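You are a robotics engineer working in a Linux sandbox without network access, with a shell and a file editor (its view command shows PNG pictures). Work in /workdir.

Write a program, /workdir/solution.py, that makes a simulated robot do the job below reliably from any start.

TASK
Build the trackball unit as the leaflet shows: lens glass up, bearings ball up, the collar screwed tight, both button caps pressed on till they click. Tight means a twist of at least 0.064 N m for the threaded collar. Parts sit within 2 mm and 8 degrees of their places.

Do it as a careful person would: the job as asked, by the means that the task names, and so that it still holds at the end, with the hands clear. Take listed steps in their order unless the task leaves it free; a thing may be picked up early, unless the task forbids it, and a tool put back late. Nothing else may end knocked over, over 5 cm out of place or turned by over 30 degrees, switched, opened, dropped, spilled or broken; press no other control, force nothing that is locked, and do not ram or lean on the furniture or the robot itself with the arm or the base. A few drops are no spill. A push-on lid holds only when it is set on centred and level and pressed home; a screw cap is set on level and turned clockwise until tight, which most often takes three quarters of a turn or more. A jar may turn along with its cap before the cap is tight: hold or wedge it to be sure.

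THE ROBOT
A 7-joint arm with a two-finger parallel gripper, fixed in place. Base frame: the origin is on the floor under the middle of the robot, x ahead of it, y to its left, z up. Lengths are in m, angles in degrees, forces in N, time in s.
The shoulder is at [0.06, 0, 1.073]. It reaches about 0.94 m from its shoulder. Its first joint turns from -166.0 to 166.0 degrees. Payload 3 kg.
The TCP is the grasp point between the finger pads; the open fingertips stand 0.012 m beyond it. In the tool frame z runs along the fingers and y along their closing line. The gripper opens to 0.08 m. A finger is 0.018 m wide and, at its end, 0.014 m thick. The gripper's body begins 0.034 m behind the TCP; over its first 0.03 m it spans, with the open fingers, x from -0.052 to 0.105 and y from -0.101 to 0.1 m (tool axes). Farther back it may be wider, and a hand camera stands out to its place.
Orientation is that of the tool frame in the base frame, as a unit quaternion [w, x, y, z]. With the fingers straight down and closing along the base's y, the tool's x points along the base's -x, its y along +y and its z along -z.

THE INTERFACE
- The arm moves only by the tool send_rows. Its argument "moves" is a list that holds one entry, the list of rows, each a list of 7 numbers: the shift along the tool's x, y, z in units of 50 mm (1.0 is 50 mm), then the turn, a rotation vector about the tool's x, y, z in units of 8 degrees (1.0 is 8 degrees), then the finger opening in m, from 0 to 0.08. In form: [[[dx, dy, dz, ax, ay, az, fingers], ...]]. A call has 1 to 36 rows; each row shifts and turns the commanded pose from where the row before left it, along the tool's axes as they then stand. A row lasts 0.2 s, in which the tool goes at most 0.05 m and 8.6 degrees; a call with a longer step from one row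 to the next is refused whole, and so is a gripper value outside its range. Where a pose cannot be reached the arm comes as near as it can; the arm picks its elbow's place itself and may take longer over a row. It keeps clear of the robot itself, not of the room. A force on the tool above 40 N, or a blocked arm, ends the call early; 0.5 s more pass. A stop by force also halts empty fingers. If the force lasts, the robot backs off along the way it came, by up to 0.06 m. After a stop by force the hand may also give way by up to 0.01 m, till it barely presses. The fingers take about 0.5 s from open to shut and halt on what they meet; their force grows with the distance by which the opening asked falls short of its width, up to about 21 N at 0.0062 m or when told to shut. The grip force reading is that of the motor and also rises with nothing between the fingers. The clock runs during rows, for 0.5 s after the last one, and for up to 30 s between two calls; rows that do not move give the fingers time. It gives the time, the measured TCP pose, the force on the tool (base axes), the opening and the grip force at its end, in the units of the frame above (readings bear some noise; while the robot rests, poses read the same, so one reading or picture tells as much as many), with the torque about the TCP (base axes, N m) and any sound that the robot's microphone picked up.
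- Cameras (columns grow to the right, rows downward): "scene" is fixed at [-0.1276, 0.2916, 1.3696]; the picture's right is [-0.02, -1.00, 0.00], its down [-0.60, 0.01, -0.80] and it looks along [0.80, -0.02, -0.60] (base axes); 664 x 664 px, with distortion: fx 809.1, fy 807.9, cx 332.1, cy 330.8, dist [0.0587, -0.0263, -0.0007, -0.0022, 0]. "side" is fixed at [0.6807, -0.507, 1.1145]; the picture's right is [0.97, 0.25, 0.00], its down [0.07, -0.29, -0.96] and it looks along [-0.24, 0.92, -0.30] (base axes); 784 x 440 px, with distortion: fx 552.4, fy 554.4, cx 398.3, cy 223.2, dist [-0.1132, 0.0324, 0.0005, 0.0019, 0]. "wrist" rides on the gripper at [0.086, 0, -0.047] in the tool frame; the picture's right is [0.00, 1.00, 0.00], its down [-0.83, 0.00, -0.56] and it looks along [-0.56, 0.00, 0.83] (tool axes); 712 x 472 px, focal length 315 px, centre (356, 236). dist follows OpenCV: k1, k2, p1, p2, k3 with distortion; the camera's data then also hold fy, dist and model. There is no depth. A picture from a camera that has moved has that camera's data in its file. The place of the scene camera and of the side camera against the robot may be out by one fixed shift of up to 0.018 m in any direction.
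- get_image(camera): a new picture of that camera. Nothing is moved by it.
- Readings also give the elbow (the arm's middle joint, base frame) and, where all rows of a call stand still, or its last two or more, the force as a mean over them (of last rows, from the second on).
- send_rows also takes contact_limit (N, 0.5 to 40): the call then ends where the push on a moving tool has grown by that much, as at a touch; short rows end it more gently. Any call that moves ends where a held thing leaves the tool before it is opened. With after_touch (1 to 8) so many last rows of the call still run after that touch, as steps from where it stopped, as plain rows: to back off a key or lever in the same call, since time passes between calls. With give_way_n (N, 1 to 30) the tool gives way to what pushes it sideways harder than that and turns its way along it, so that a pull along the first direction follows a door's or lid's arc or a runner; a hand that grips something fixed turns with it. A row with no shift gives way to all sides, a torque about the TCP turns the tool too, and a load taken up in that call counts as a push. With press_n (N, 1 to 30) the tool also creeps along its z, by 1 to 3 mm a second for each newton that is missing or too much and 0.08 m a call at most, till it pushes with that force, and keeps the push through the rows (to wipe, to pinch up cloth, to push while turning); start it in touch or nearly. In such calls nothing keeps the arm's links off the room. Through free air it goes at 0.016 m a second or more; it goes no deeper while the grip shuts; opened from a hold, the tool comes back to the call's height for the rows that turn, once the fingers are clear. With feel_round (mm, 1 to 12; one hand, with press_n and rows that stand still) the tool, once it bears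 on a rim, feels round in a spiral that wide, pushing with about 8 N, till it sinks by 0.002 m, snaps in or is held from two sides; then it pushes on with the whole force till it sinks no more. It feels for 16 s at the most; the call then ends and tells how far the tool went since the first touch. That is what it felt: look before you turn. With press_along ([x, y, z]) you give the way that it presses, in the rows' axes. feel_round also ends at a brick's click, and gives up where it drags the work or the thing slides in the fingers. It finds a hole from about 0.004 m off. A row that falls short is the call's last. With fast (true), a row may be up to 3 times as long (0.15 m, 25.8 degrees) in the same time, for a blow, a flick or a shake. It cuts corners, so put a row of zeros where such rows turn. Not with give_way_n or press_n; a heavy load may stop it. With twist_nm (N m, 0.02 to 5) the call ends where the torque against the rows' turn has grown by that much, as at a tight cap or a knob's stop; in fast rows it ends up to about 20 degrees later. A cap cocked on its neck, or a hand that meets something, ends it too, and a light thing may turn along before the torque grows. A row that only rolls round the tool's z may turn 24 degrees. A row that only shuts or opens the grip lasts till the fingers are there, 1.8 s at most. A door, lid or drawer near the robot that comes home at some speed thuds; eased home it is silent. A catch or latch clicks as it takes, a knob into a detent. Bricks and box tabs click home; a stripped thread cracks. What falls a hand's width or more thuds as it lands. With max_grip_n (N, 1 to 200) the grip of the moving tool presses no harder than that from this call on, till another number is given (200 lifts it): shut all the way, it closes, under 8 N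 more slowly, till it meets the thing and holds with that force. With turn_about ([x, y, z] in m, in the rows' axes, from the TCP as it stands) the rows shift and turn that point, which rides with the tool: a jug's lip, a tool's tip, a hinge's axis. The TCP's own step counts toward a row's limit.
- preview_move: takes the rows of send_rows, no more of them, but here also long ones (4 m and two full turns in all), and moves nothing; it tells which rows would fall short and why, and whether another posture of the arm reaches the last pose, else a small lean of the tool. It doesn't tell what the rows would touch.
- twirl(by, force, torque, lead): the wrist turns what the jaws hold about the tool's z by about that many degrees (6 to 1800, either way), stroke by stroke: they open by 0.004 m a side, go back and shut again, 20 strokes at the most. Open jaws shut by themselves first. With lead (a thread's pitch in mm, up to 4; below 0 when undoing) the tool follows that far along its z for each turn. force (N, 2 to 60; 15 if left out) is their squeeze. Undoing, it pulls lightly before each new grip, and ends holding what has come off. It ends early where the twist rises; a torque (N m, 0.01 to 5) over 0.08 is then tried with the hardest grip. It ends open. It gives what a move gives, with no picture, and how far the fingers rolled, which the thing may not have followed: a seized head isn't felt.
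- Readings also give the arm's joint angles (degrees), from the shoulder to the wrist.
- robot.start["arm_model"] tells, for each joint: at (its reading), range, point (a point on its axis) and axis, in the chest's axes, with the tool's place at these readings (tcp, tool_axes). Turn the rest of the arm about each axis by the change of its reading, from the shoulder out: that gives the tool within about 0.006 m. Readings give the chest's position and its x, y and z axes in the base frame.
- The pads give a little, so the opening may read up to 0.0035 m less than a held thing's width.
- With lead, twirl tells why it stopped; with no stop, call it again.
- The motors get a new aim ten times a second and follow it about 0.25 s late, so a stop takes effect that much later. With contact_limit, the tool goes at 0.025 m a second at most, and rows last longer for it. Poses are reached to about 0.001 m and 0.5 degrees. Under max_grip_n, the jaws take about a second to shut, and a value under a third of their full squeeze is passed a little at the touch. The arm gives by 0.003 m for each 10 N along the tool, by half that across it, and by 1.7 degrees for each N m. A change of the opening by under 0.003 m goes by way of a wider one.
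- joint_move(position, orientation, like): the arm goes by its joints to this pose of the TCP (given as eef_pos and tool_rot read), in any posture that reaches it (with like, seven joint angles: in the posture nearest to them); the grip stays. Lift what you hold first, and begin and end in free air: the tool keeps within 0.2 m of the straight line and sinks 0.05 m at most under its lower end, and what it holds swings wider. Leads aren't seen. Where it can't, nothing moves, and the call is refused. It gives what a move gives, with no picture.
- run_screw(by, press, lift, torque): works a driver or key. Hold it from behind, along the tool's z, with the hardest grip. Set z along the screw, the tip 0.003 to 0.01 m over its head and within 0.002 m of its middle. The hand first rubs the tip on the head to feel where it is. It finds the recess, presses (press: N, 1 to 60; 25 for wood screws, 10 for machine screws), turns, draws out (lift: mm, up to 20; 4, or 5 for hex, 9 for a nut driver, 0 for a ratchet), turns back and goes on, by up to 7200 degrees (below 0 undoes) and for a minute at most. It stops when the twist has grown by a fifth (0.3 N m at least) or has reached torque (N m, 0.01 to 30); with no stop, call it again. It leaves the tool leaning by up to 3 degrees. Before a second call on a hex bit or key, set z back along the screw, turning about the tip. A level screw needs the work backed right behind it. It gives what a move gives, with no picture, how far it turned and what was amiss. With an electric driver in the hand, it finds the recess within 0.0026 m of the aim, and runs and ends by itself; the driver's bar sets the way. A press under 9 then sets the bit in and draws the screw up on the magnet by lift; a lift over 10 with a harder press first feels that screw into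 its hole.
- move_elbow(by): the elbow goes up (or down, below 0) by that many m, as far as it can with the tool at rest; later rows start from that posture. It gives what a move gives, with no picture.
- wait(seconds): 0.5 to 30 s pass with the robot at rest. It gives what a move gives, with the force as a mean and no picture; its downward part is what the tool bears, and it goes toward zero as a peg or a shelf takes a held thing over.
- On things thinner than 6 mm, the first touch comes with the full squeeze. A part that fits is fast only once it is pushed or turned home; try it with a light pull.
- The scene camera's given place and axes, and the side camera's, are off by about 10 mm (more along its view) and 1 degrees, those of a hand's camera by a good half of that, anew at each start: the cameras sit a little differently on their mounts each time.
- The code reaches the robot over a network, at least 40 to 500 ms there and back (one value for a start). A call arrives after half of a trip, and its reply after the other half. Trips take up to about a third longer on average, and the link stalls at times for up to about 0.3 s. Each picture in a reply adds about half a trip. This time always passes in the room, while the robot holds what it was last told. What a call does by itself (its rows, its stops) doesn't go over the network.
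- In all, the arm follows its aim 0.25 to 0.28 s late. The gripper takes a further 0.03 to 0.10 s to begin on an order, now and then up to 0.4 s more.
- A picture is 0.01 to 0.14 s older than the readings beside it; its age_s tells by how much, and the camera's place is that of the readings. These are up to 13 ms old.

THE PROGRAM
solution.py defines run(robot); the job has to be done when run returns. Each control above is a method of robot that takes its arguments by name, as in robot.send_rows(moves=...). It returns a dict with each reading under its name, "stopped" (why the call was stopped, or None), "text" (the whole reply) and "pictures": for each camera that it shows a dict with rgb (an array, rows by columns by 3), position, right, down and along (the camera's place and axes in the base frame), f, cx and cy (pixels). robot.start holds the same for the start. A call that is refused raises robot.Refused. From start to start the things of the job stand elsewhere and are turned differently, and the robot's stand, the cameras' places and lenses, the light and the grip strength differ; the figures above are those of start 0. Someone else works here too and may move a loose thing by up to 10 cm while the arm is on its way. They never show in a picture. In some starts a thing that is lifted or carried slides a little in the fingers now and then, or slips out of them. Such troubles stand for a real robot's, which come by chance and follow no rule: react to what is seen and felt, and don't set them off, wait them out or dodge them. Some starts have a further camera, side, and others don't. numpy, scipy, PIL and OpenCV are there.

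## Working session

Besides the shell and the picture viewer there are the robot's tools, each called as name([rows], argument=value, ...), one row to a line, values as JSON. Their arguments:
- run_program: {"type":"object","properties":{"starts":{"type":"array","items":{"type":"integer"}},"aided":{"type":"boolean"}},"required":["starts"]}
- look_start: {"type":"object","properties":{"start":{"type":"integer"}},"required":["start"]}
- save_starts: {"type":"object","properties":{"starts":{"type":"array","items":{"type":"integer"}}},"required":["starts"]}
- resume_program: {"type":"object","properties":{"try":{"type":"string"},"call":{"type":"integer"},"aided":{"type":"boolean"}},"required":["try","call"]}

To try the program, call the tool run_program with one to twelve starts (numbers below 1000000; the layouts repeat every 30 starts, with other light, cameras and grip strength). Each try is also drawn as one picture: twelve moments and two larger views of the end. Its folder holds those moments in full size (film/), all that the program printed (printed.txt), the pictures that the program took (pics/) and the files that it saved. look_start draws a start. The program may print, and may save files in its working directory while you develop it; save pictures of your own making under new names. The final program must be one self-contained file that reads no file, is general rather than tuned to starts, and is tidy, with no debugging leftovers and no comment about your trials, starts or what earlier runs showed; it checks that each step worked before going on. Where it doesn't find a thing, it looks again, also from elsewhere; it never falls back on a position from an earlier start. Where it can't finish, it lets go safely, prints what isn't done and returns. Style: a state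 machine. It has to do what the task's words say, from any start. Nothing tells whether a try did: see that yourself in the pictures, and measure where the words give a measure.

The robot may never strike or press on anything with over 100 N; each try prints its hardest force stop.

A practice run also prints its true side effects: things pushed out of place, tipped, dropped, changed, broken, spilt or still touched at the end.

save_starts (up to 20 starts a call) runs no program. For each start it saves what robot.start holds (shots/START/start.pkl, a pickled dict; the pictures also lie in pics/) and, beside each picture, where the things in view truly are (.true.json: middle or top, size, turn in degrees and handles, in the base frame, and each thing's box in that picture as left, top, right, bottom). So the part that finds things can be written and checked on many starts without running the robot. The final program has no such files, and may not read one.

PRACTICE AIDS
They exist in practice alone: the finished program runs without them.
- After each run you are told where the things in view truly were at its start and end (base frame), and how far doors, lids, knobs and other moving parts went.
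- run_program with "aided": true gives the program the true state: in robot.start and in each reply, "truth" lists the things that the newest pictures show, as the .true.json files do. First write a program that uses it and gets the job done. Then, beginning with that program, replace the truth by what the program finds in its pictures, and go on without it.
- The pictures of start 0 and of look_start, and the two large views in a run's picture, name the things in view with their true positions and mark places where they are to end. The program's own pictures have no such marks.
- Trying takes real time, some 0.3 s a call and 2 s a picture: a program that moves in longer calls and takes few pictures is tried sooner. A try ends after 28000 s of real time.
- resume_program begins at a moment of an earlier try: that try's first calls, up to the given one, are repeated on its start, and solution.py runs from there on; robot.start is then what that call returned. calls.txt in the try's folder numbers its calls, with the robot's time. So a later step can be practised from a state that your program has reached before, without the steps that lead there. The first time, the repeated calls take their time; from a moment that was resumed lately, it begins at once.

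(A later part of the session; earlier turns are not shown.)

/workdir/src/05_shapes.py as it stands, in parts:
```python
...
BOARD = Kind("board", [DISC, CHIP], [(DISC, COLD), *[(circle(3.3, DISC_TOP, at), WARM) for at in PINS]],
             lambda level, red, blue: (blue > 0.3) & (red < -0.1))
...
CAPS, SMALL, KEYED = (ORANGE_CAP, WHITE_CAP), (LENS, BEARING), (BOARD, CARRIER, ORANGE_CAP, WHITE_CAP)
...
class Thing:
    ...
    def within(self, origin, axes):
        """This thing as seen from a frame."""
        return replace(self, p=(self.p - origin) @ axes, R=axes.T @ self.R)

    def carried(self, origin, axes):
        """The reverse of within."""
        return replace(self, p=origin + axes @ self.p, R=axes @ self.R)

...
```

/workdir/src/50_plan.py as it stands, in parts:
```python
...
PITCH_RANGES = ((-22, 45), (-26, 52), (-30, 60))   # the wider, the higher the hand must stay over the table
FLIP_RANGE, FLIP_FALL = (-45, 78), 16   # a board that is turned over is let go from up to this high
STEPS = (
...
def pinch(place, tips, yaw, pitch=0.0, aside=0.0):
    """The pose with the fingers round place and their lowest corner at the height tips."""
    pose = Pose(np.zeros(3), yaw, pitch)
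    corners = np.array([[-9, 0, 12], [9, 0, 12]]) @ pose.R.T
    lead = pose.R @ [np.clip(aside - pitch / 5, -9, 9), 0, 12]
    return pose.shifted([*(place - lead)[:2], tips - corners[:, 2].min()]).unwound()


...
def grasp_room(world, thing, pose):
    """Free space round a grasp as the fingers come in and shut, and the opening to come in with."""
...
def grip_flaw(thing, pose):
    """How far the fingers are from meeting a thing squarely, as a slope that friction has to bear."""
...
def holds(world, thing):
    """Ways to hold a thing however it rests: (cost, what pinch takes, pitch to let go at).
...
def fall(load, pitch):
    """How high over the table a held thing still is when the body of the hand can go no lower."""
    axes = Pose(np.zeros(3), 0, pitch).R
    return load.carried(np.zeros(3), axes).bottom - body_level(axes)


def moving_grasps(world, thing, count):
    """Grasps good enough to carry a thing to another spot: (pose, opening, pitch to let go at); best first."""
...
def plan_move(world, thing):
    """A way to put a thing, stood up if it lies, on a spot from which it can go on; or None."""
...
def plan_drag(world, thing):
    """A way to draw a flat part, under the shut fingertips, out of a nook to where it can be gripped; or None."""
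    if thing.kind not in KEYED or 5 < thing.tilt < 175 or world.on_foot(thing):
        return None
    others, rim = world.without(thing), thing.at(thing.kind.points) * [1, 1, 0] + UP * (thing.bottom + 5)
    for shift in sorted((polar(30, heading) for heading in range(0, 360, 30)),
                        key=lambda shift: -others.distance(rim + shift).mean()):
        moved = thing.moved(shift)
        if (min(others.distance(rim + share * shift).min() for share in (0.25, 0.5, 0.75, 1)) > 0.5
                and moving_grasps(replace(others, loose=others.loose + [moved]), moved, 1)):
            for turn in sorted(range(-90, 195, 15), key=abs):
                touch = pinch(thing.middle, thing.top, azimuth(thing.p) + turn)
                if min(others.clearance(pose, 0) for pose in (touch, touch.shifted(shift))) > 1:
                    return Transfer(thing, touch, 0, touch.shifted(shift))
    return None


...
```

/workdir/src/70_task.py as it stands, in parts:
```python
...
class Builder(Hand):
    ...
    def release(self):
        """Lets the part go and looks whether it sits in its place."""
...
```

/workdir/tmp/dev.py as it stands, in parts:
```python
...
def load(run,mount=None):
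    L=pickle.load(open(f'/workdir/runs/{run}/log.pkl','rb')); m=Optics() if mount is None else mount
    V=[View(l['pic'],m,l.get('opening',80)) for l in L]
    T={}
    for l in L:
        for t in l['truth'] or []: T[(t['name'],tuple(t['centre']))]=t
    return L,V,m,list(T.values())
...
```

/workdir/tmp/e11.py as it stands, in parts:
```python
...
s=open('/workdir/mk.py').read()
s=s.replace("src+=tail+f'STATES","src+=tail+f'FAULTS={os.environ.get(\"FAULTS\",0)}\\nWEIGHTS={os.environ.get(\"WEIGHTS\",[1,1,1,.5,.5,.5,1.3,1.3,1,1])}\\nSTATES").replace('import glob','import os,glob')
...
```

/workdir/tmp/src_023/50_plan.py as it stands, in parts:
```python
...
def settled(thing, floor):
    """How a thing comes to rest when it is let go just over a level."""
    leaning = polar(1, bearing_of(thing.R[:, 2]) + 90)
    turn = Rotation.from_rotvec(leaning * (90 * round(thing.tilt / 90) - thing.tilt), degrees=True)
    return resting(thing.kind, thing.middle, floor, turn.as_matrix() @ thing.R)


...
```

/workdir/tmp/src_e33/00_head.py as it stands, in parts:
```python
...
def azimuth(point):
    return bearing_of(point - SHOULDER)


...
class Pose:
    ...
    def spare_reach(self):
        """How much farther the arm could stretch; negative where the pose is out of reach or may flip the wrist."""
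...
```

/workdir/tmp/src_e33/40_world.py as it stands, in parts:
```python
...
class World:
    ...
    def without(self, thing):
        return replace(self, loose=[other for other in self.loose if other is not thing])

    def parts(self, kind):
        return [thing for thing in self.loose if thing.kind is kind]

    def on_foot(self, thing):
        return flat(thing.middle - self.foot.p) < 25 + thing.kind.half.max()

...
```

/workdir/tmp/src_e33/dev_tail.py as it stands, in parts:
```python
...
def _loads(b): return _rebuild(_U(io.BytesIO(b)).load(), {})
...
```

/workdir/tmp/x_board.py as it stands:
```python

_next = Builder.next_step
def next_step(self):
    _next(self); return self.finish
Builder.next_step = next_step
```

View /workdir/runs/063_start189/film.png

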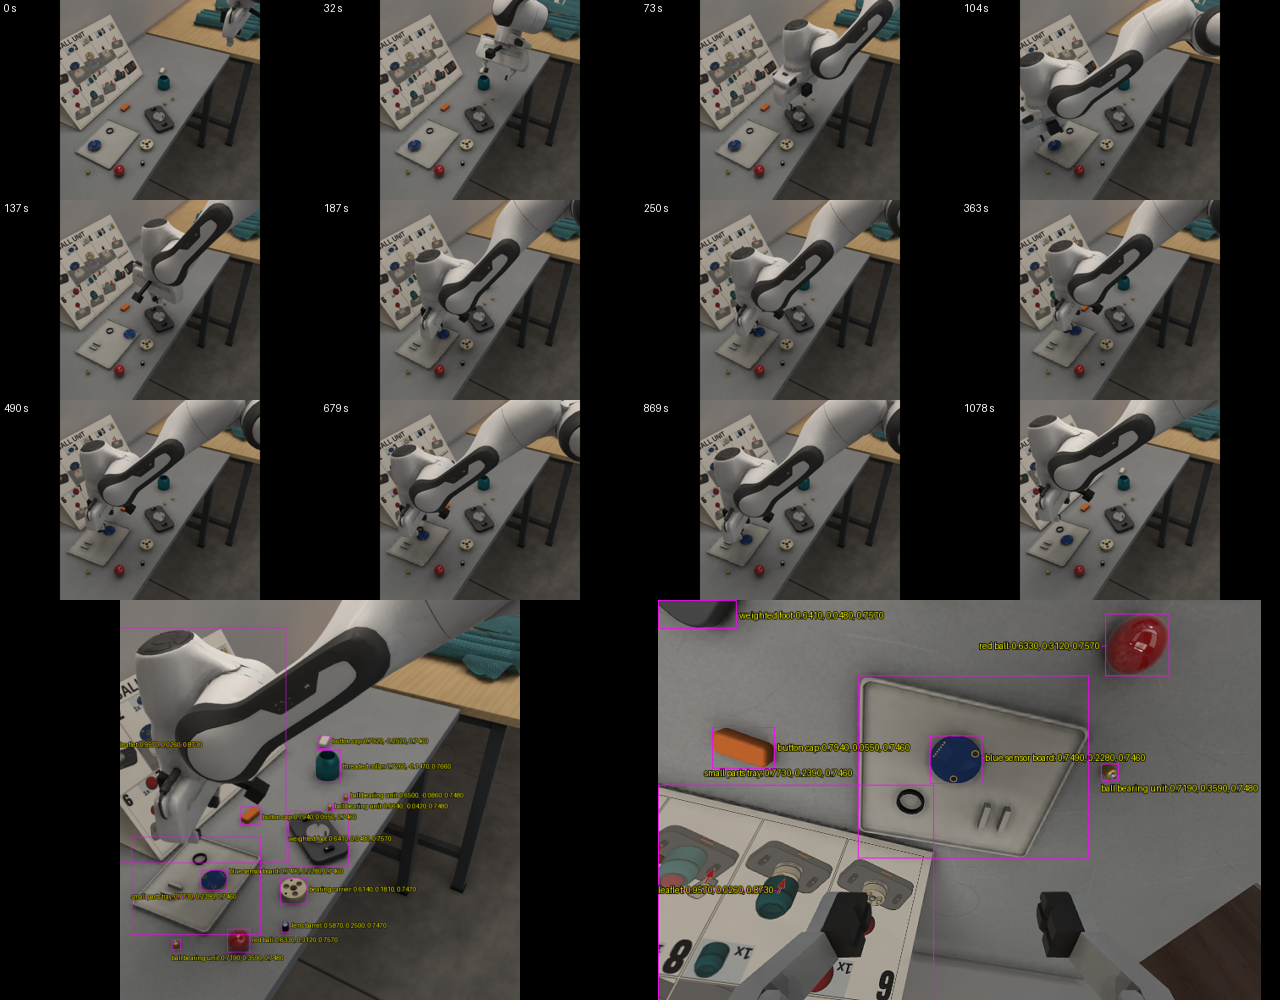

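```bash
cd /workdir && cat src/40_world.py; cat tmp/dev.py | head -60
```

```text
# ---------------------------------------------------------------- what is where, and what fits between

def shell(x, y, z, spacing):
    """Points on the faces of a box."""
    ticks = [np.linspace(*span, int(np.ceil(np.ptp(span) / spacing)) + 1) for span in (x, y, z)]
    points = box(*ticks)
    return points[((points == points.min(0)) | (points == points.max(0))).any(1)]


FINGER = np.vstack([shell((-9, 9), (0, 14), (-9, 12), 3.1),
                    *[shell((-10, 10), (2, 14 + 0.48 * (-z - 9)), (z, z), 5) for z in (-15, -21, -27, -33)]])
HAND_BODY = np.vstack([shell((-22, 22), (-102, 102), (-60, -34), 10), shell((-32, 32), (-102, 102), (-105, -62), 16),
                       shell((-52, -30), (-25, 25), (-90, -44.5), 10), shell((30, 85), (-12, 12), (-100, -66), 14),
                       shell((-21, 21), (-13, 13), (-26, 0), 9) @ CAMERA_AXES.T + CAMERA_PLACE,
                       shell((-48, 75), (-75, 75), (-170, -108), 25), shell((-55, 55), (-55, 55), (-290, -170), 30)])
BODY_MARGIN = 3.0


def prism_distance(local, half, corner):
    beyond = abs(local) - half
    side = beyond[:, :2] + corner
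    outward = flat(np.maximum(side, 0)) + np.minimum(side.max(1), 0) - corner
    upward = beyond[:, 2]
    return np.hypot(np.maximum(outward, 0), np.maximum(upward, 0)) + np.minimum(np.maximum(outward, upward), 0)


def distance_to(thing, points):
    """Distances from a thing's surface, negative inside it."""
    local = thing.local(points)
    if thing.kind is LEAFLET:
        x, y, z = local.T
        front, back = (LEAFLET_LEAN * z - y - 2) * 0.866, y - 196 + 0.17 * z
        beyond = np.c_[abs(x) - 210, np.maximum.reduce([front, back, z - 266])]
        return flat(np.maximum(beyond, 0)) + np.minimum(beyond.max(1), 0)
    if thing.kind is TRAY:
        outward = prism_distance(local * [1, 1, 0], np.array([*TRAY.half, 1000]), 7)
        rim = np.c_[abs(outward + 1.6) - 1.6, local[:, 2] - TRAY.height]
        return np.minimum(flat(np.maximum(rim, 0)) + np.minimum(rim.max(1), 0),
                          np.maximum(outward, local[:, 2] - TRAY_FLOOR))
    return np.min([prism_distance(local - middle, half, corner) for middle, half, corner in thing.kind.prisms], axis=0)


@dataclass
class World:
    table: float = NOMINAL_TABLE
    leaflet: Thing = None
    tray: Thing = None
    stand: Thing = None
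    foot: Thing = None
    top_view: TopView = None
    loose: list = field(default_factory=list)
    fitted: list = field(default_factory=list)   # the parts that are on the foot, in its frame
    failed_grasps: list = field(default_factory=list)
    phantoms: list = field(default_factory=list)   # parts that a closer look did not bear out

    @property
    def mounted(self):
        return [part.carried(self.foot.p, self.foot.R) for part in self.fitted if self.foot]

    @property
    def things(self):
        fixed = [self.leaflet, self.tray, self.stand, self.foot]
        return [thing for thing in fixed if thing] + self.loose + self.mounted

    def without(self, thing):
        return replace(self, loose=[other for other in self.loose if other is not thing])

    def parts(self, kind):
        return [thing for thing in self.loose if thing.kind is kind]

    def on_foot(self, thing):
        return flat(thing.middle - self.foot.p) < 25 + thing.kind.half.max()

    def hiding(self, view, thing, load=None):
        """The bodies that may stand between the camera and a thing."""
        eye, level, bodies = view.camera()[0], max(thing.bottom, thing.sunk) + 2, []
        for other in self.things + ([load.carried(view.tcp, view.tool_axes)] if load else []):
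            itself = other.kind is thing.kind and (thing.kind.count == 1 or flat(other.middle - thing.middle) < 9)
            if itself or other.kind in (TRAY, STAND):
                continue
            for body in other.bodies:
                over = body[:, 2].min() > level and flat(body.mean(0) - thing.p) < thing.kind.half.max()
                before = body[:, 2].max() > level and flat(body.mean(0) - eye) < flat(thing.middle - eye) - 3
                if over or before:
                    bodies.append(body)
        return bodies

    def floor_under(self, kind, view, pixel):
        """The level on which a part stands that shows at this pixel."""
        def over(thing, level, inset):
            place = view.on_level(pixel, self.table + level + kind.height / 2)
            return thing and (abs(thing.local(place)[:2]) < thing.kind.half - inset).all()

        if kind is BOARD and over(self.stand or self.tray, BOARD_STAND, 3):
            return self.table + BOARD_STAND
        if over(self.foot, PLATE_TOP, 3):
            return self.table + PLATE_TOP
        return self.table + (TRAY_FLOOR if over(self.tray, TRAY_FLOOR, 5) else 0)

    @property
    def screens(self):
        """The bodies behind which loose parts may hide."""
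        return [body for thing in [self.leaflet, *self.mounted] for body in thing.bodies] + self.foot.bodies[1:]

    def missing(self, kind):
        return kind.count - sum(part.kind is kind for part in self.fitted + self.loose)

    def update(self, views, held=None):
        """Enters the loose parts that these pictures show and strikes those that are gone; returns the seen ones."""
        hidden, seen = self.screens + (held.bodies if held else []), []
        tray = fit(views, self.tray, reaches=(8, 5, 3, 2), hidden_by=hidden)
        if tray.score > max(0.6, fit(views, self.tray, reaches=(), hidden_by=hidden).score + 0.3):
            self.tray = tray
        for kind in PARTS:
            known = self.parts(kind)
            room = self.missing(kind) + len(known) - bool(held and held.kind is kind)
            found = find_parts(views, kind, self.floor_under, hidden, known) if room > 0 else []
            found = [new for new in found if self.top_view.on_table(new.p) and (
                new.score > 0.6 or not any(old.kind is kind and same_spot(old, new) for old in self.phantoms))]
            ranked = [(new.score + any(same_spot(old, new) for old in known), new) for new in found]
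            for old in known:
                matches = [patch_match(view, old, view.open_pixels(hidden)) for view in views]
                matches = [match for match in matches if match is not None]
                gone = len(matches) >= min(len(views), 2) > 0 and max(matches) < 0.15
                if not gone and not any(same_spot(old, new) for new in found):
                    ranked.append((0.5, old))
            kept = [thing for _, thing in sorted(ranked, key=lambda entry: -entry[0])[:room]]
            self.loose = [thing for thing in self.loose if thing.kind is not kind] + kept
            seen += [thing for thing in kept if thing in found]
            hidden = hidden + [body for thing in kept if thing in found or kind is COLLAR for body in thing.bodies]
        return seen

    def enter_tumbled(self, views, kind, instead_of=None):
        """Enters a part that leans or lies on something, if the pictures show that better; returns it or None."""
        others = self.without(instead_of)
        alike = [part for part in self.mounted if part.kind is kind]
        masked = [body for thing in [self.leaflet, *alike, *others.loose] for body in thing.bodies]
        ticks = np.arange(-18, 19, 3)
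        on_carrier = self.foot.at(box(ticks, ticks, (CARRIER_TOP + 4.5,))) if kind in SMALL else []
        part = find_tumbled(views, kind, masked, others.hiding, on_carrier)
        if not part or not self.top_view.on_table(part.p):
            return None
        rim = part.at(kind.points)
        if replace(others, table=-np.inf).distance(rim).min() > 3 and abs(wrap(part.tilt, -45, 90)) < 25:
            part = fit(views, settled(part, self.table), hidden_by=masked)   # there is nothing that it could lean on
        if part.score < (instead_of.score + 0.12 if instead_of else 0.45):
            return None
        self.loose = others.loose + [part]
        return part

    def distance(self, points, limit=40.0):
        """Least distance of each point from the table or any thing, up to limit."""
        least = np.minimum(points[:, 2] - self.table, limit)
        for thing in self.things:
            size = np.linalg.norm([*thing.kind.half, thing.kind.height / 2]) + limit
            near = ((points - thing.middle) ** 2).sum(1) < size ** 2
            if near.any():
                least[near] = np.minimum(least[near], distance_to(thing, points[near]))
        return least

    def clearance(self, pose, opening, load=None):
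        """Free space round the hand and its load (a thing in its frame); negative if it cannot be there."""
        return self.space(pose, opening, load) if pose.spare_reach() >= 5 else -50

    def space(self, pose, opening, load):
        """The same, reach aside. Space under the fingers counts tenfold, as heights are known better than places."""
        finger = FINGER + [0, opening / 2, 0]
        close = [finger, finger * [1, -1, 1]] + ([load.at(load.kind.points[::2])] if load else [])
        close = np.vstack(close) @ pose.R.T + pose.p
        room = self.distance(close).min()
        if 0 < room < 10:
            room = min(10 * room, self.distance(close + 9 * room * UP).min())
        return min(room, self.distance(HAND_BODY @ pose.R.T + pose.p).min() - BODY_MARGIN)

    def route(self, start, goal, opening, load=None):
        """Way points that pass over everything, from above start to above goal; None if there are none."""
        def raised(pose, height):
            finger = FINGER + [0, opening / 2, 0]
            points = np.vstack([finger, HAND_BODY] + ([load.at(load.kind.points)] if load else []))
            return pose.shifted(UP * max(0, self.table + height - (points @ pose.R[2] + pose.p[2]).min()))

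        def free(way):
            poses = [pose for a, b in zip(way, way[1:]) for pose in a.steps_to(b, 15, 8)]
            least = min(8, *(self.space(end, opening, load) - 1 for end in (way[0], way[-1])))
            reach = min(2, start.spare_reach() - 2)
            return least > -1 and all(pose.spare_reach() > reach and self.space(pose, opening, load) >= least
                                      for pose in poses)

        def drawn_in(pose, back, upright):
            pose = pose.shifted(-polar(min(back, max(0, flat(pose.p - SHOULDER) - 480)), azimuth(pose.p)))
            return replace(pose, pitch=0) if upright else pose

        options = itertools.product((58, 85, 115, 160, 220), (0, 50, 110, 180), (False, True))
        for height, back, upright in sorted(options, key=sum):
            ends = [raised(pose, height) for pose in (start, goal)]
            way = [ends[0], *(drawn_in(pose, back, upright) for pose in ends), ends[1]]
            if free(way):
                return way
        return None

    def viewpoints(self, target, distance, best_pitch):
        """Poses, one for each yaw that allows it, from which the hand camera has a free view of target."""
        poses, pitches = [], sorted((0, 20, 35, 50, -10), key=lambda pitch: abs(pitch - best_pitch + 3))
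        in_the_way = replace(self, foot=None) if flat(target - self.foot.p) < 30 else self
        for turn in range(-105, 196, 15):
            for pitch, off_axis in itertools.product(pitches, (0, -15, -27)):
                pose = Pose(np.zeros(3), azimuth(target) + turn, pitch)
                ray = pose.R @ CAMERA_AXES @ [0, np.sin(np.radians(off_axis)), np.cos(np.radians(off_axis))]
                pose = pose.shifted(target - distance * ray - pose.R @ CAMERA_PLACE)
                sight = target - ray * np.arange(45, distance, 8)[:, None]
                if (ray[2] < -0.6 and pose.p[2] > self.table + 70 and in_the_way.distance(sight).min() > 6
                        and self.clearance(pose, 80) > 10):
                    poses.append(pose)
                    break
        return poses

    def free_spots(self, near):
        """Places on the bare table, well within reach, with the roomiest and nearest first."""
        top = self.top_view
        bare = ndimage.distance_transform_edt(top.bare_table) * top.CELL
        spots, bare = top.points[::6, ::6].reshape(-1, 3) * [1, 1, 0] + UP * self.table, bare[::6, ::6].ravel()
        usable = (bare > 36) & (abs(flat(spots - SHOULDER) - 600) < 130)
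        spots, bare = spots[usable], bare[usable]
        room = replace(self, table=-np.inf).distance(spots + UP * 8, limit=80)
        stretch = np.maximum(flat(spots - SHOULDER) - 640, 0)
        merit = np.minimum(room, bare + 15) - 0.05 * flat(spots - near) - 0.2 * stretch
        return [spots[k] for k in np.argsort(-merit) if room[k] > 40]


import glob,pickle,sys,time
for _f in sorted(glob.glob('/workdir/src/[0-9]*.py')): exec(compile(open(_f).read(),_f,'exec'))
np.set_printoptions(precision=2,suppress=True,linewidth=200)
def load(run,mount=None):
    L=pickle.load(open(f'/workdir/runs/{run}/log.pkl','rb')); m=Optics() if mount is None else mount
    V=[View(l['pic'],m,l.get('opening',80)) for l in L]
    T={}
    for l in L:
        for t in l['truth'] or []: T[(t['name'],tuple(t['centre']))]=t
    return L,V,m,list(T.values())
SURVEYS=[f.split('/')[3] for f in sorted(glob.glob('/workdir/runs/01[45]_*/log.pkl'))]
def draw(view,things,crop=None,size=480,fingers=False):
    im=view.rgb[:,:,::-1].copy()
    if crop is None: A=np.array([[1.,0,0],[0,1,0]]); out=im
    else:
        c=view.project(things[0].middle); k=size/2/crop; A=np.array([[k,0,size/2-k*c[0]],[0,k,size/2-k*c[1]]]); out=cv2.warpAffine(im,A,(size,size),flags=cv2.INTER_CUBIC)
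    B=[t.at(b) for t in things for b,_ in t.kind.outline]
    if fingers: B+=[b@view.tool_axes.T+view.tcp for b in finger_bodies(view.opening)]
    for b in B:
        for u in view.project(silhouette(view,b,2.5)[0]):
            u=A@[*u,1]
            if abs(u).max()<3000: cv2.circle(out,tuple((u*16).astype(int)),14,(255,0,255),-1,cv2.LINE_AA,4)
    return out
def sheet(ims,n,name='a'):
    ims=list(ims)
    while len(ims)%n: ims.append(ims[0]*0)
    cv2.imwrite(f'/workdir/tmp/{name}.png',np.vstack([np.hstack(ims[i:i+n]) for i in range(0,len(ims),n)]))
CALL0=0
exec(open('/workdir/src/dev_tail.py').read())
def fake(pic,opening):
    A=Rotation.from_matrix(np.array([pic['right'],pic['down'],pic['along']]).T).as_matrix()@CAMERA_AXES.T; q=Rotation.from_matrix(A).as_quat()
    return dict(eef_pos=np.array(pic['position'])-A@CAMERA_PLACE/1000,tool_rot=[q[3],*q[:3]],grip_width=opening/1000)
def pics(run):
    L=pickle.load(open(glob.glob(f'/workdir/runs/{run}*/log.pkl')[0],'rb'))['pics']; out={}
    for l in L:
        rgb=cv2.imdecode(np.frombuffer(l['png'],np.uint8),1)[:,:,::-1]
        v=View(dict(l['pic'],rgb=rgb),l.get('reply') or fake(l['pic'],l['opening']),Optics(l['mount'].copy(),l['table_colour'])); v.tag=l['tag']; v.truth=l['truth']; v.world,v.load=_loads(l['known']); out[l['call']]=v
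    return out
def crop(v,at,half=60,size=360,things=(),label=''):
    im=v.rgb[:,:,::-1].copy(); c=v.project(np.array(at,float)); k=size/2/half; A=np.array([[k,0,size/2-k*c[0]],[0,k,size/2-k*c[1]]]); out=cv2.warpAffine(im,A,(size,size),flags=cv2.INTER_CUBIC)
    for b in [t.at(b) for t in things for b,_ in t.kind.outline]:
        for u in v.project(silhouette(v,b,2.5)[0]):
            u=A@[*u,1]
            if abs(u).max()<3000: cv2.circle(out,tuple((u*16).astype(int)),12,(255,0,255),-1,cv2.LINE_AA,4)
    cv2.putText(out,label,(4,16),0,.55,(0,0,255),2); return out
```

```bash
cd /workdir && cat > tmp/t70.py <<'E'
exec(open('/workdir/tmp/dev.py').read())
L=pickle.load(open('/workdir/runs/063_start189/log.pkl','rb'))
st=_loads(L['snaps'][238]); w=st['world']; w.top_view=_loads(pickle.load(open('/workdir/runs/061_start189/log.pkl','rb'))['top'])
th=st['target']; th=w.parts(BOARD)[0]
print(th.p,th.tilt,th.bottom-w.table, w.stand.p if w.stand else None, w.tray.p)
t=time.time(); G=moving_grasps(w,th,30); print(time.time()-t,len(G))
for g,o,e in G[:30]: print(g.p,round(g.yaw),g.pitch,o,e)
# stage by stage for flipping holds
n=0
for cost,hold,end in sorted(holds(w,th),key=lambda h:h[0]):
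    if cost>-50: break
    g=pinch(*hold); n+=1
    if n%12==0: print(round(cost),np.round(hold[1]-w.table,1),round(hold[2]),hold[3:],end,'reach',round(g.spare_reach()),'fall',round(fall(th.within(g.p,g.R),end),1),'flaw',round(grip_flaw(th,g),2),'room',grasp_room(w,th,g))
E
python3 tmp/t70.py
```

```text
[772.79 227.56 749.11] 180.0 4.0 [768.26 270.01 744.  ] [740.22 230.   740.  ]
0.8950073719024658 30
[772.79 227.56 757.71] -33 0 56.0 0
[772.79 227.56 757.71] 147 0 56.000000000000114 0
[772.79 227.56 757.71] -48 0 55.83256671603692 0
[772.79 227.56 757.71] 57 0 50.0 0
[772.79 227.56 757.71] 132 0 55.83256671603681 0
[772.7  227.62 759.09] -33 -10 56.0 -10
[772.85 227.46 759.09] -63 10 50.0 10
[772.72 227.65 759.09] -48 -10 55.83256671603681 -10
[772.87 227.48 759.09] -48 10 55.83256671603692 10
[772.85 227.66 759.09] 57 10 50.0 10
[772.88 227.64 759.09] 42 10 55.832566716036865 10
[772.87 227.48 757.89] -48 10 55.83256671603692 10
[772.87 227.48 757.89] 132 -10 55.83256671603692 -10
[772.73 227.47 759.09] 57 -10 50.0 -10
[772.7  227.62 757.89] -33 -10 56.0 -10
[772.7  227.62 757.89] 147 10 56.0 10
[772.79 227.56 756.51] -48 0 55.83256671603692 0
[772.79 227.56 756.51] 132 0 55.83256671603681 0
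[772.72 227.65 757.89] 132 10 55.83256671603681 10
[772.72 227.65 757.89] -48 -10 55.83256671603681 -10
[772.73 227.47 757.89] 57 -10 50.0 -10
[772.79 227.56 756.51] -33 0 50.0 0
[772.79 227.56 756.51] 147 0 50.000000000000114 0
[772.79 227.56 756.51] 57 0 50.0 0
[772.85 227.66 757.89] 57 10 50.0 10
[772.85 227.46 757.89] 117 -10 50.0 -10
[772.85 227.46 757.89] -63 10 50.0 10
[772.88 227.64 757.89] 42 10 49.832566716036865 10
[772.79 227.56 757.71] -63 0 50.0 0
[772.79 227.56 757.71] 117 0 50.000000000000114 0
-62 4.2 342 (-26, 0) 78.0 reach 106 fall 26.2 flaw 0.0 room (np.float64(-3.2075413835013933), np.float64(49.83256671603681))
-62 4.2 522 (-26, 0) 78.0 reach -30 fall 26.2 flaw 0.0 room (-50, np.float64(49.83256671603681))
-61 5.4 342 (-26, 0) 78.0 reach 106 fall 26.5 flaw 0.0 room (np.float64(-3.550770201724811), np.float64(49.83256671603681))
-61 5.4 522 (-26, 0) 78.0 reach -30 fall 26.5 flaw 0.0 room (-50, np.float64(49.83256671603681))
-58 7.9 342 (-26, 0) 78.0 reach 107 fall 27.1 flaw inf room (np.float64(-2.235758510213513), np.float64(49.83256671603681))
-58 7.9 522 (-26, 0) 78.0 reach -29 fall 27.1 flaw inf room (-50, np.float64(49.83256671603681))
-56 4.2 252 (-26, 6) 78.0 reach -100 fall 29.5 flaw 0.0 room (-50, np.float64(49.832566716036695))
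-56 4.2 342 (-26, 6) 78.0 reach 103 fall 29.5 flaw 0.0 room (np.float64(-1.4506199950736978), np.float64(49.83256671603681))
-56 4.2 432 (-26, 6) 78.0 reach 87 fall 29.5 flaw 0.0 room (np.float64(-0.3179491261819978), np.float64(49.832566716036695))
-56 4.2 522 (-26, 6) 78.0 reach -27 fall 29.5 flaw 0.0 room (-50, np.float64(49.83256671603681))
-55 5.4 252 (-26, 6) 78.0 reach -100 fall 29.8 flaw 0.0 room (-50, np.float64(49.832566716036695))
-55 5.4 342 (-26, 6) 78.0 reach 104 fall 29.8 flaw 0.0 room (np.float64(-1.4506199950736978), np.float64(49.83256671603681))
-55 5.4 432 (-26, 6) 78.0 reach 87 fall 29.8 flaw 0.0 room (np.float64(0.5562796208515024), np.float64(49.832566716036695))
-55 5.4 522 (-26, 6) 78.0 reach -27 fall 29.8 flaw 0.0 room (-50, np.float64(49.83256671603681))
-52 7.9 252 (-26, 6) 78.0 reach -100 fall 30.4 flaw inf room (-50, np.float64(49.832566716036695))
-52 7.9 342 (-26, 6) 78.0 reach 104 fall 30.4 flaw inf room (np.float64(-0.13558209023435097), np.float64(49.83256671603681))
-52 7.9 432 (-26, 6) 78.0 reach 88 fall 30.4 flaw inf room (np.float64(4.491883205571607), np.float64(49.832566716036695))
-52 7.9 522 (-26, 6) 78.0 reach -27 fall 30.4 flaw inf room (-50, np.float64(49.83256671603681))
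-51 4.2 342 (-26, -11) 78.0 reach 113 fall 16.6 flaw 0.33 room (np.float64(-4.477345176131394), np.float64(49.83256671603681))
-51 4.2 522 (-26, -11) 78.0 reach -38 fall 16.6 flaw 0.33 room (-50, np.float64(49.83256671603681))
```

```bash
cd /workdir && cp -r src tmp/src_e34 && sed -i 's/^FLIP_RANGE, FLIP_FALL = (-45, 78), 16 /FLIP_RANGE, FLIP_FALL = (-45, 78), 28 /' src/50_plan.py && cat > tmp/t70.py <<'E'
exec(open('/workdir/tmp/dev.py').read())
L=pickle.load(open('/workdir/runs/063_start189/log.pkl','rb'))
top=_loads(pickle.load(open('/workdir/runs/061_start189/log.pkl','rb'))['top'])
for c in (56,69,238):
    st=_loads(L['snaps'][c]); w=st['world']; w.top_view=top
    th=w.parts(BOARD)[0]
    for k in range(3):
        t=time.time(); T=plan_move(w,th); print(c,'board',th.middle,round(th.tilt),'t',round(time.time()-t,1))
        if not T: break
        put=th.within(T.grasp.p,T.grasp.R).carried(T.release.p,T.release.R)
        print('  grasp',T.grasp,T.opening,'\n  release',T.release,'rel yaw',T.release.yaw-azimuth(T.release.p),'tilt',put.tilt,'fall',put.bottom-w.table)
        th2=settled(put,w.table); w=replace(w,loose=w.without(th).loose+[th2]); th=th2
        if th.tilt<10: break
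E
timeout 500 python3 tmp/t70.py
```

```text
56 board [695.5  166.92 746.71] 180 t 6.7
69 board [714.27 177.81 746.71] 180 t 0.7
  grasp Pose(p=array([714.24, 178.4 , 760.44]), yaw=np.float64(-87.47959321934184), pitch=-26) 56.0 
  release Pose(p=array([ 606.84, -187.12,  785.92]), yaw=np.float64(-120.27185601977024), pitch=np.float64(78.0)) rel yaw -101.38127142472894 tilt 76.00000000000001 fall 26.436987807127707
238 board [772.79 227.56 746.71] 180 t 0.8
  grasp Pose(p=array([772.62, 227.  , 760.44]), yaw=np.float64(72.364809244891), pitch=-26) 49.83256671603681 
  release Pose(p=array([ 615.28, -188.86,  785.92]), yaw=np.float64(-82.9292529679432), pitch=np.float64(78.0)) rel yaw -64.14553566958776 tilt 76.00000000000001 fall 26.518217707060558
```

```bash
cd /workdir && python3 - <<'E'
def sub(f,a,b):
    p='/workdir/src/'+f; s=open(p).read(); assert s.count(a)==1,(f,a,s.count(a)); open(p,'w').write(s.replace(a,b))
sub('50_plan.py','''    if thing.kind not in KEYED or 5 < thing.tilt < 175 or world.on_foot(thing):
''','''    if thing.kind not in KEYED or 5 < thing.tilt < 175 or world.on_foot(thing) or moving_grasps(world, thing, 1):
''')
E
cat tmp/x_board.py > tmp/x_board2.py; echo 'PATIENCE = 8' >> tmp/x_board2.py; EXP=tmp/x_board2.py python3 mk.py 061_start189 46
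```

```text
1703982
```

resume_program(try="061_start189", call=46)

```text
start 189: the program ran to its end; ended at 302 s after 66 calls; force stops 0; side effects: none; picture: runs/064_start189/film.png
truly, at the start (base frame, m): weighted foot middle [0.641, 0.048, 0.757], turned 146.0 degrees; blue sensor board middle [0.768, 0.27, 0.755], turned -70.0 degrees; bearing carrier middle [0.614, 0.181, 0.747], turned -77.0 degrees; lens barrel middle [0.587, 0.25, 0.747], turned -11.0 degrees; ball bearing unit middle [0.719, 0.359, 0.748], turned -150.0 degrees; ball bearing unit middle [0.65, -0.086, 0.748], turned 13.0 degrees; ball bearing unit middle [0.664, -0.042, 0.748], turned 114.0 degrees; red ball middle [0.633, 0.312, 0.757], turned -91.0 degrees; threaded collar middle [0.726, -0.147, 0.766], turned -11.0 degrees; button cap middle [0.792, -0.252, 0.746], turned 14.0 degrees; button cap middle [0.794, 0.055, 0.746], turned 174.0 degrees
truly, at the end (base frame, m): weighted foot middle [0.641, 0.048, 0.757], turned 146.0 degrees; blue sensor board middle [0.641, 0.048, 0.766], turned 146.0 degrees; bearing carrier middle [0.614, 0.181, 0.747], turned -77.0 degrees; lens barrel middle [0.587, 0.25, 0.747], turned -11.0 degrees; ball bearing unit middle [0.719, 0.359, 0.748], turned -150.0 degrees; ball bearing unit middle [0.65, -0.086, 0.748], turned 13.0 degrees; ball bearing unit middle [0.664, -0.042, 0.748], turned 114.0 degrees; red ball middle [0.633, 0.312, 0.757], turned -91.0 degrees; threaded collar middle [0.726, -0.147, 0.766], turned -11.0 degrees; button cap middle [0.792, -0.252, 0.746], turned 14.0 degrees; button cap middle [0.794, 0.055, 0.746], turned 174.0 degrees; small parts tray middle [0.74, 0.23, 0.746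], turned -90.0 degrees; leaflet middle [0.957, 0.026, 0.873], turned -91.0 degrees
The trackball unit is built.
```

```bash
cd /workdir && cut -c1-200 runs/064_start189/dev.log; grep -n 'pick' runs/064_start189/calls.log | cut -c1-240
```

```text
46 find_part:board0 >> t=137.6 real=0 cpu=0
50 find_part:board0 target [(np.float64(0.8016548658372402), np.float64(180.0))]
50 find_part:board0 >> t=145.4 real=5 cpu=2
56 find_part:board0 target [(np.float64(0.9534349297676208), np.float64(180.0))]
56 pick:board0 >> t=159.0 real=14 cpu=5
63 find_part:board0 >> t=192.6 real=36 cpu=17
69 find_part:board0 target [(np.float64(0.9082843184658622), np.float64(180.0))]
69 pick:board0 >> t=204.6 real=45 cpu=21
74 pick:board0  refit board d [-0.17, 1.22, 0.0] -0.75 s 0.73
77 pick:board0  take [4.53, -0.0, 11.68] [24.95, 0.06] -89.82 s 0.73 w 42.80
79 pick:board0  load 0.93 False [-0.15, 0.01, -0.08] 26.19
79 pick:board0  check_load [4.39, 0.01, 11.6] [25.29, -0.02] -90.01 s 0.93 w 42.80
83 find_part:board0 >> t=244.7 real=64 cpu=23
87 find_part:board0 target []
87 find_part:board0 >> t=253.6 real=70 cpu=25
91 find_part:board0 target [(np.float64(0.9460353853554824), np.float64(0.0))]
91 pick:board0 >> t=262.5 real=77 cpu=28
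95 pick:board0  refit board d [-0.01, -0.23, 0.0] -0.05 s 0.97
99 pick:board0  take [0.76, -0.01, 12.29] [-0.23, 0.28] 45.18 s 0.97 w 43.50
99 insert:board0 >> t=278.5 real=83 cpu=28
102 insert:board0  load 0.92 False [0.31, 0.04, 0.6] 179.72
102 insert:board0  check_load [1.07, 0.02, 12.89] [0.03, 0.28] 46.44 s 0.92 w 43.50
102 insert:board0  refit foot d [-0.17, 0.05, 0.0] -0.04 s 0.73
104 insert:board0    down 0.20 [0.17, -0.25, 0.14]
105 insert:board0    down 2.50 [-0.15, 0.03, 0.16]
106 insert:board0    down 3.80 [0.11, -0.02, -0.04]
108 insert:board0 peck True [-0.14, 0.42, 8.2] [-0.5, -1.03, -0.1]
108 release:board0 >> t=294.8 real=94 cpu=29
111 release:board0 foot [0.1, -0.09, 0.0] -0.10 0.80
111 release:board0  refit board d [-0.1, 0.35, -0.2] 0.21 s 0.92
111 release:board0  refit board d [-0.2, 0.47, -1.57] -0.54 s 0.55
111 release:board0  refit board d [0.0, -0.13, -0.38] -0.36 s 0.19
111 release:board0  refit board d [0.03, -0.17, -0.03] 1.51 s 0.14
111 release:board0 seen [0.28, -0.23, -0.2] 0.14 0.21 0.92
111 next_step:board0 >> t=297.5 real=96 cpu=29
111 finish:carrier1 >> t=297.5 real=96 cpu=29
112 finish:carrier1 END real=97
6:57 pick:board0 25 {} 180.4 [695.3, 167.0, 810.4] [0.4, -0.2, 0.3] [0.03, -0.01, -0.02] 0.0079 0.1 j [18, -18, 40] ['mean force: [0.25, 0.12, 0.21]']
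7:58 pick:board0 10 {'contact_limit': 6} 183.1 [695.4, 166.5, 775.3] [-0.5, -1.5, 0.4] [-0.01, -0.01, 0.0] 0.0079 0.0 j [16, -19, 37] ['mean force: [0.15, 0.16, 0.15]']
8:59 pick:board0 1 {} 184.2 [695.4, 166.5, 775.4] [-0.3, -0.1, -0.2] [-0.01, 0.02, -0.02] 0.0001 0.0 j [16, -19, 37] ['mean force: [-0.14, 0.24, -0.38]']
9:60 pick:board0 8 {'contact_limit': 2} 186.6 [695.4, 167.2, 761.1] [-0.8, 0.1, 1.2] [-0.02, -0.01, 0.0] 0.0001 0.2 j [16, -19, 36] ["stopped in row 8: the force on the tool changed by as much as was asked; the commanded pose now lies on th
10:61 pick:board0 10 {'press_n': 3} 189.3 [720.8, 182.4, 761.0] [-2.2, -1.3, 4.8] [-0.02, 0.07, -0.01] 0.0001 0.0 j [15, -19, 40] []
11:62 pick:board0 6 {} 191.2 [721.4, 182.1, 789.8] [0.3, 0.2, 0.5] [0.0, 0.01, -0.01] 0.0001 0.1 j [16, -18, 42] ['mean force: [-0.3, -0.05, 0.44]']
12:63 pick:board0 1 {} 192.6 [721.4, 182.2, 789.8] [-0.4, -0.1, -0.8] [-0.01, 0.02, 0.0] 0.0602 0.1 j [16, -18, 42] ['mean force: [0.06, 0.16, 0.07]']
16:70 pick:board0 1 {} 209.5 [734.2, 184.7, 842.3] [-0.9, 0.1, -0.4] [-0.02, 0.02, 0.0] 0.0602 0.0 j [46, -45, 57] []
17:71 pick:board0 36 {} 217.4 [715.3, 180.1, 815.5] [0.4, 0.0, 0.0] [0.04, 0.04, -0.01] 0.056 0.2 j [-29, -4, 44] []
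18:72 pick:board0 4 {} 219.0 [714.2, 179.5, 813.9] [0.8, -0.1, 0.0] [-0.03, 0.0, -0.03] 0.056 0.2 j [-31, 0, 54] ['mean force: [0.12, -0.13, 0.22]']
19:73 pick:board0 10 {'contact_limit': 6} 221.7 [714.0, 178.9, 774.1] [-0.7, 0.0, 0.3] [-0.01, 0.0, 0.0] 0.056 0.0 j [-30, 1, 52] ['mean force: [0.09, -0.09, -0.22]']
20:75 pick:board0 1 {} 223.2 [714.2, 178.8, 768.9] [-0.2, -0.8, -0.4] [-0.02, -0.01, -0.02] 0.056 0.1 j [-30, 1, 52] []
21:76 pick:board0 5 {'contact_limit': 4} 224.9 [712.7, 180.2, 761.2] [0.1, 0.1, 1.0] [0.02, -0.02, -0.01] 0.056 0.0 j [-32, 4, 51] []
22:77 pick:board0 1 {} 226.7 [713.0, 180.2, 761.6] [0.3, 0.0, -0.1] [0.01, 0.0, 0.02] 0.0428 13.2 j [-32, 4, 51] ['mean force: [-0.11, 0.1, -0.14]']
23:78 pick:board0 33 {} 234.0 [607.3, -186.3, 843.6] [0.8, -0.6, -1.5] [-0.05, -0.01, -0.01] 0.0428 12.6 j [-5, 80, 86] ['mean force: [0.03, -0.16, 0.07]']
24:80 pick:board0 9 {'contact_limit': 4} 238.1 [607.0, -187.5, 808.7] [-0.5, 0.8, 0.0] [-0.02, -0.01, -0.01] 0.0428 13.0 j [-5, 80, 85] ['mean force: [-0.2, -0.23, -0.09]']
25:81 pick:board0 12 {'contact_limit': 3} 241.2 [607.3, -186.7, 784.2] [0.1, 0.4, 1.0] [0.01, -0.02, 0.0] 0.0428 12.9 j [-4, 80, 85] []
26:82 pick:board0 1 {} 242.3 [607.2, -186.7, 784.2] [-0.6, -0.5, 0.1] [0.03, 0.0, -0.02] 0.0529 0.1 j [-4, 81, 85] ['mean force: [0.12, 0.17, 0.13]']
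27:83 pick:board0 8 {} 244.7 [607.4, -187.2, 830.7] [-0.6, 0.3, 0.9] [0.0, 0.01, 0.0] 0.0529 0.1 j [-4, 80, 86] ['mean force: [0.12, -0.01, -0.05]']
32:92 pick:board0 1 {} 266.5 [594.1, -205.4, 840.4] [-0.6, -0.1, 0.3] [-0.03, 0.01, 0.0] 0.0529 0.1 j [2, -1, 33] []
33:93 pick:board0 6 {} 268.4 [598.7, -195.5, 810.1] [0.0, 0.1, 0.2] [-0.02, 0.0, 0.01] 0.0562 0.0 j [-1, 1, 30] ['mean force: [-0.15, 0.33, -0.04]']
34:94 pick:board0 11 {'contact_limit': 6} 271.3 [602.1, -194.7, 766.7] [0.6, -0.1, 1.0] [-0.04, -0.02, 0.0] 0.0562 0.1 j [0, 1, 26] ['mean force: [0.0, 0.17, 0.02]']
35:96 pick:board0 1 {} 272.9 [602.0, -194.3, 762.2] [0.6, -0.4, 0.3] [0.02, 0.01, 0.05] 0.0562 0.1 j [0, 1, 25] []
36:97 pick:board0 6 {'contact_limit': 4} 274.8 [601.5, -195.1, 752.6] [-0.1, 0.3, -0.4] [0.0, 0.01, 0.0] 0.0562 0.1 j [0, 1, 24] []
37:98 pick:board0 1 {} 277.1 [601.5, -195.0, 752.6] [0.4, 0.1, 0.0] [0.02, 0.0, 0.0] 0.0436 6.0 j [0, 1, 24] ['mean force: [-0.06, 0.17, 0.09]']
38:99 pick:board0 1 {} 278.5 [601.5, -195.0, 752.6] [-0.3, -0.1, -0.3] [-0.02, -0.02, 0.0] 0.0435 11.7 j [0, 1, 24] ['mean force: [-0.24, 0.17, 0.04]']
```

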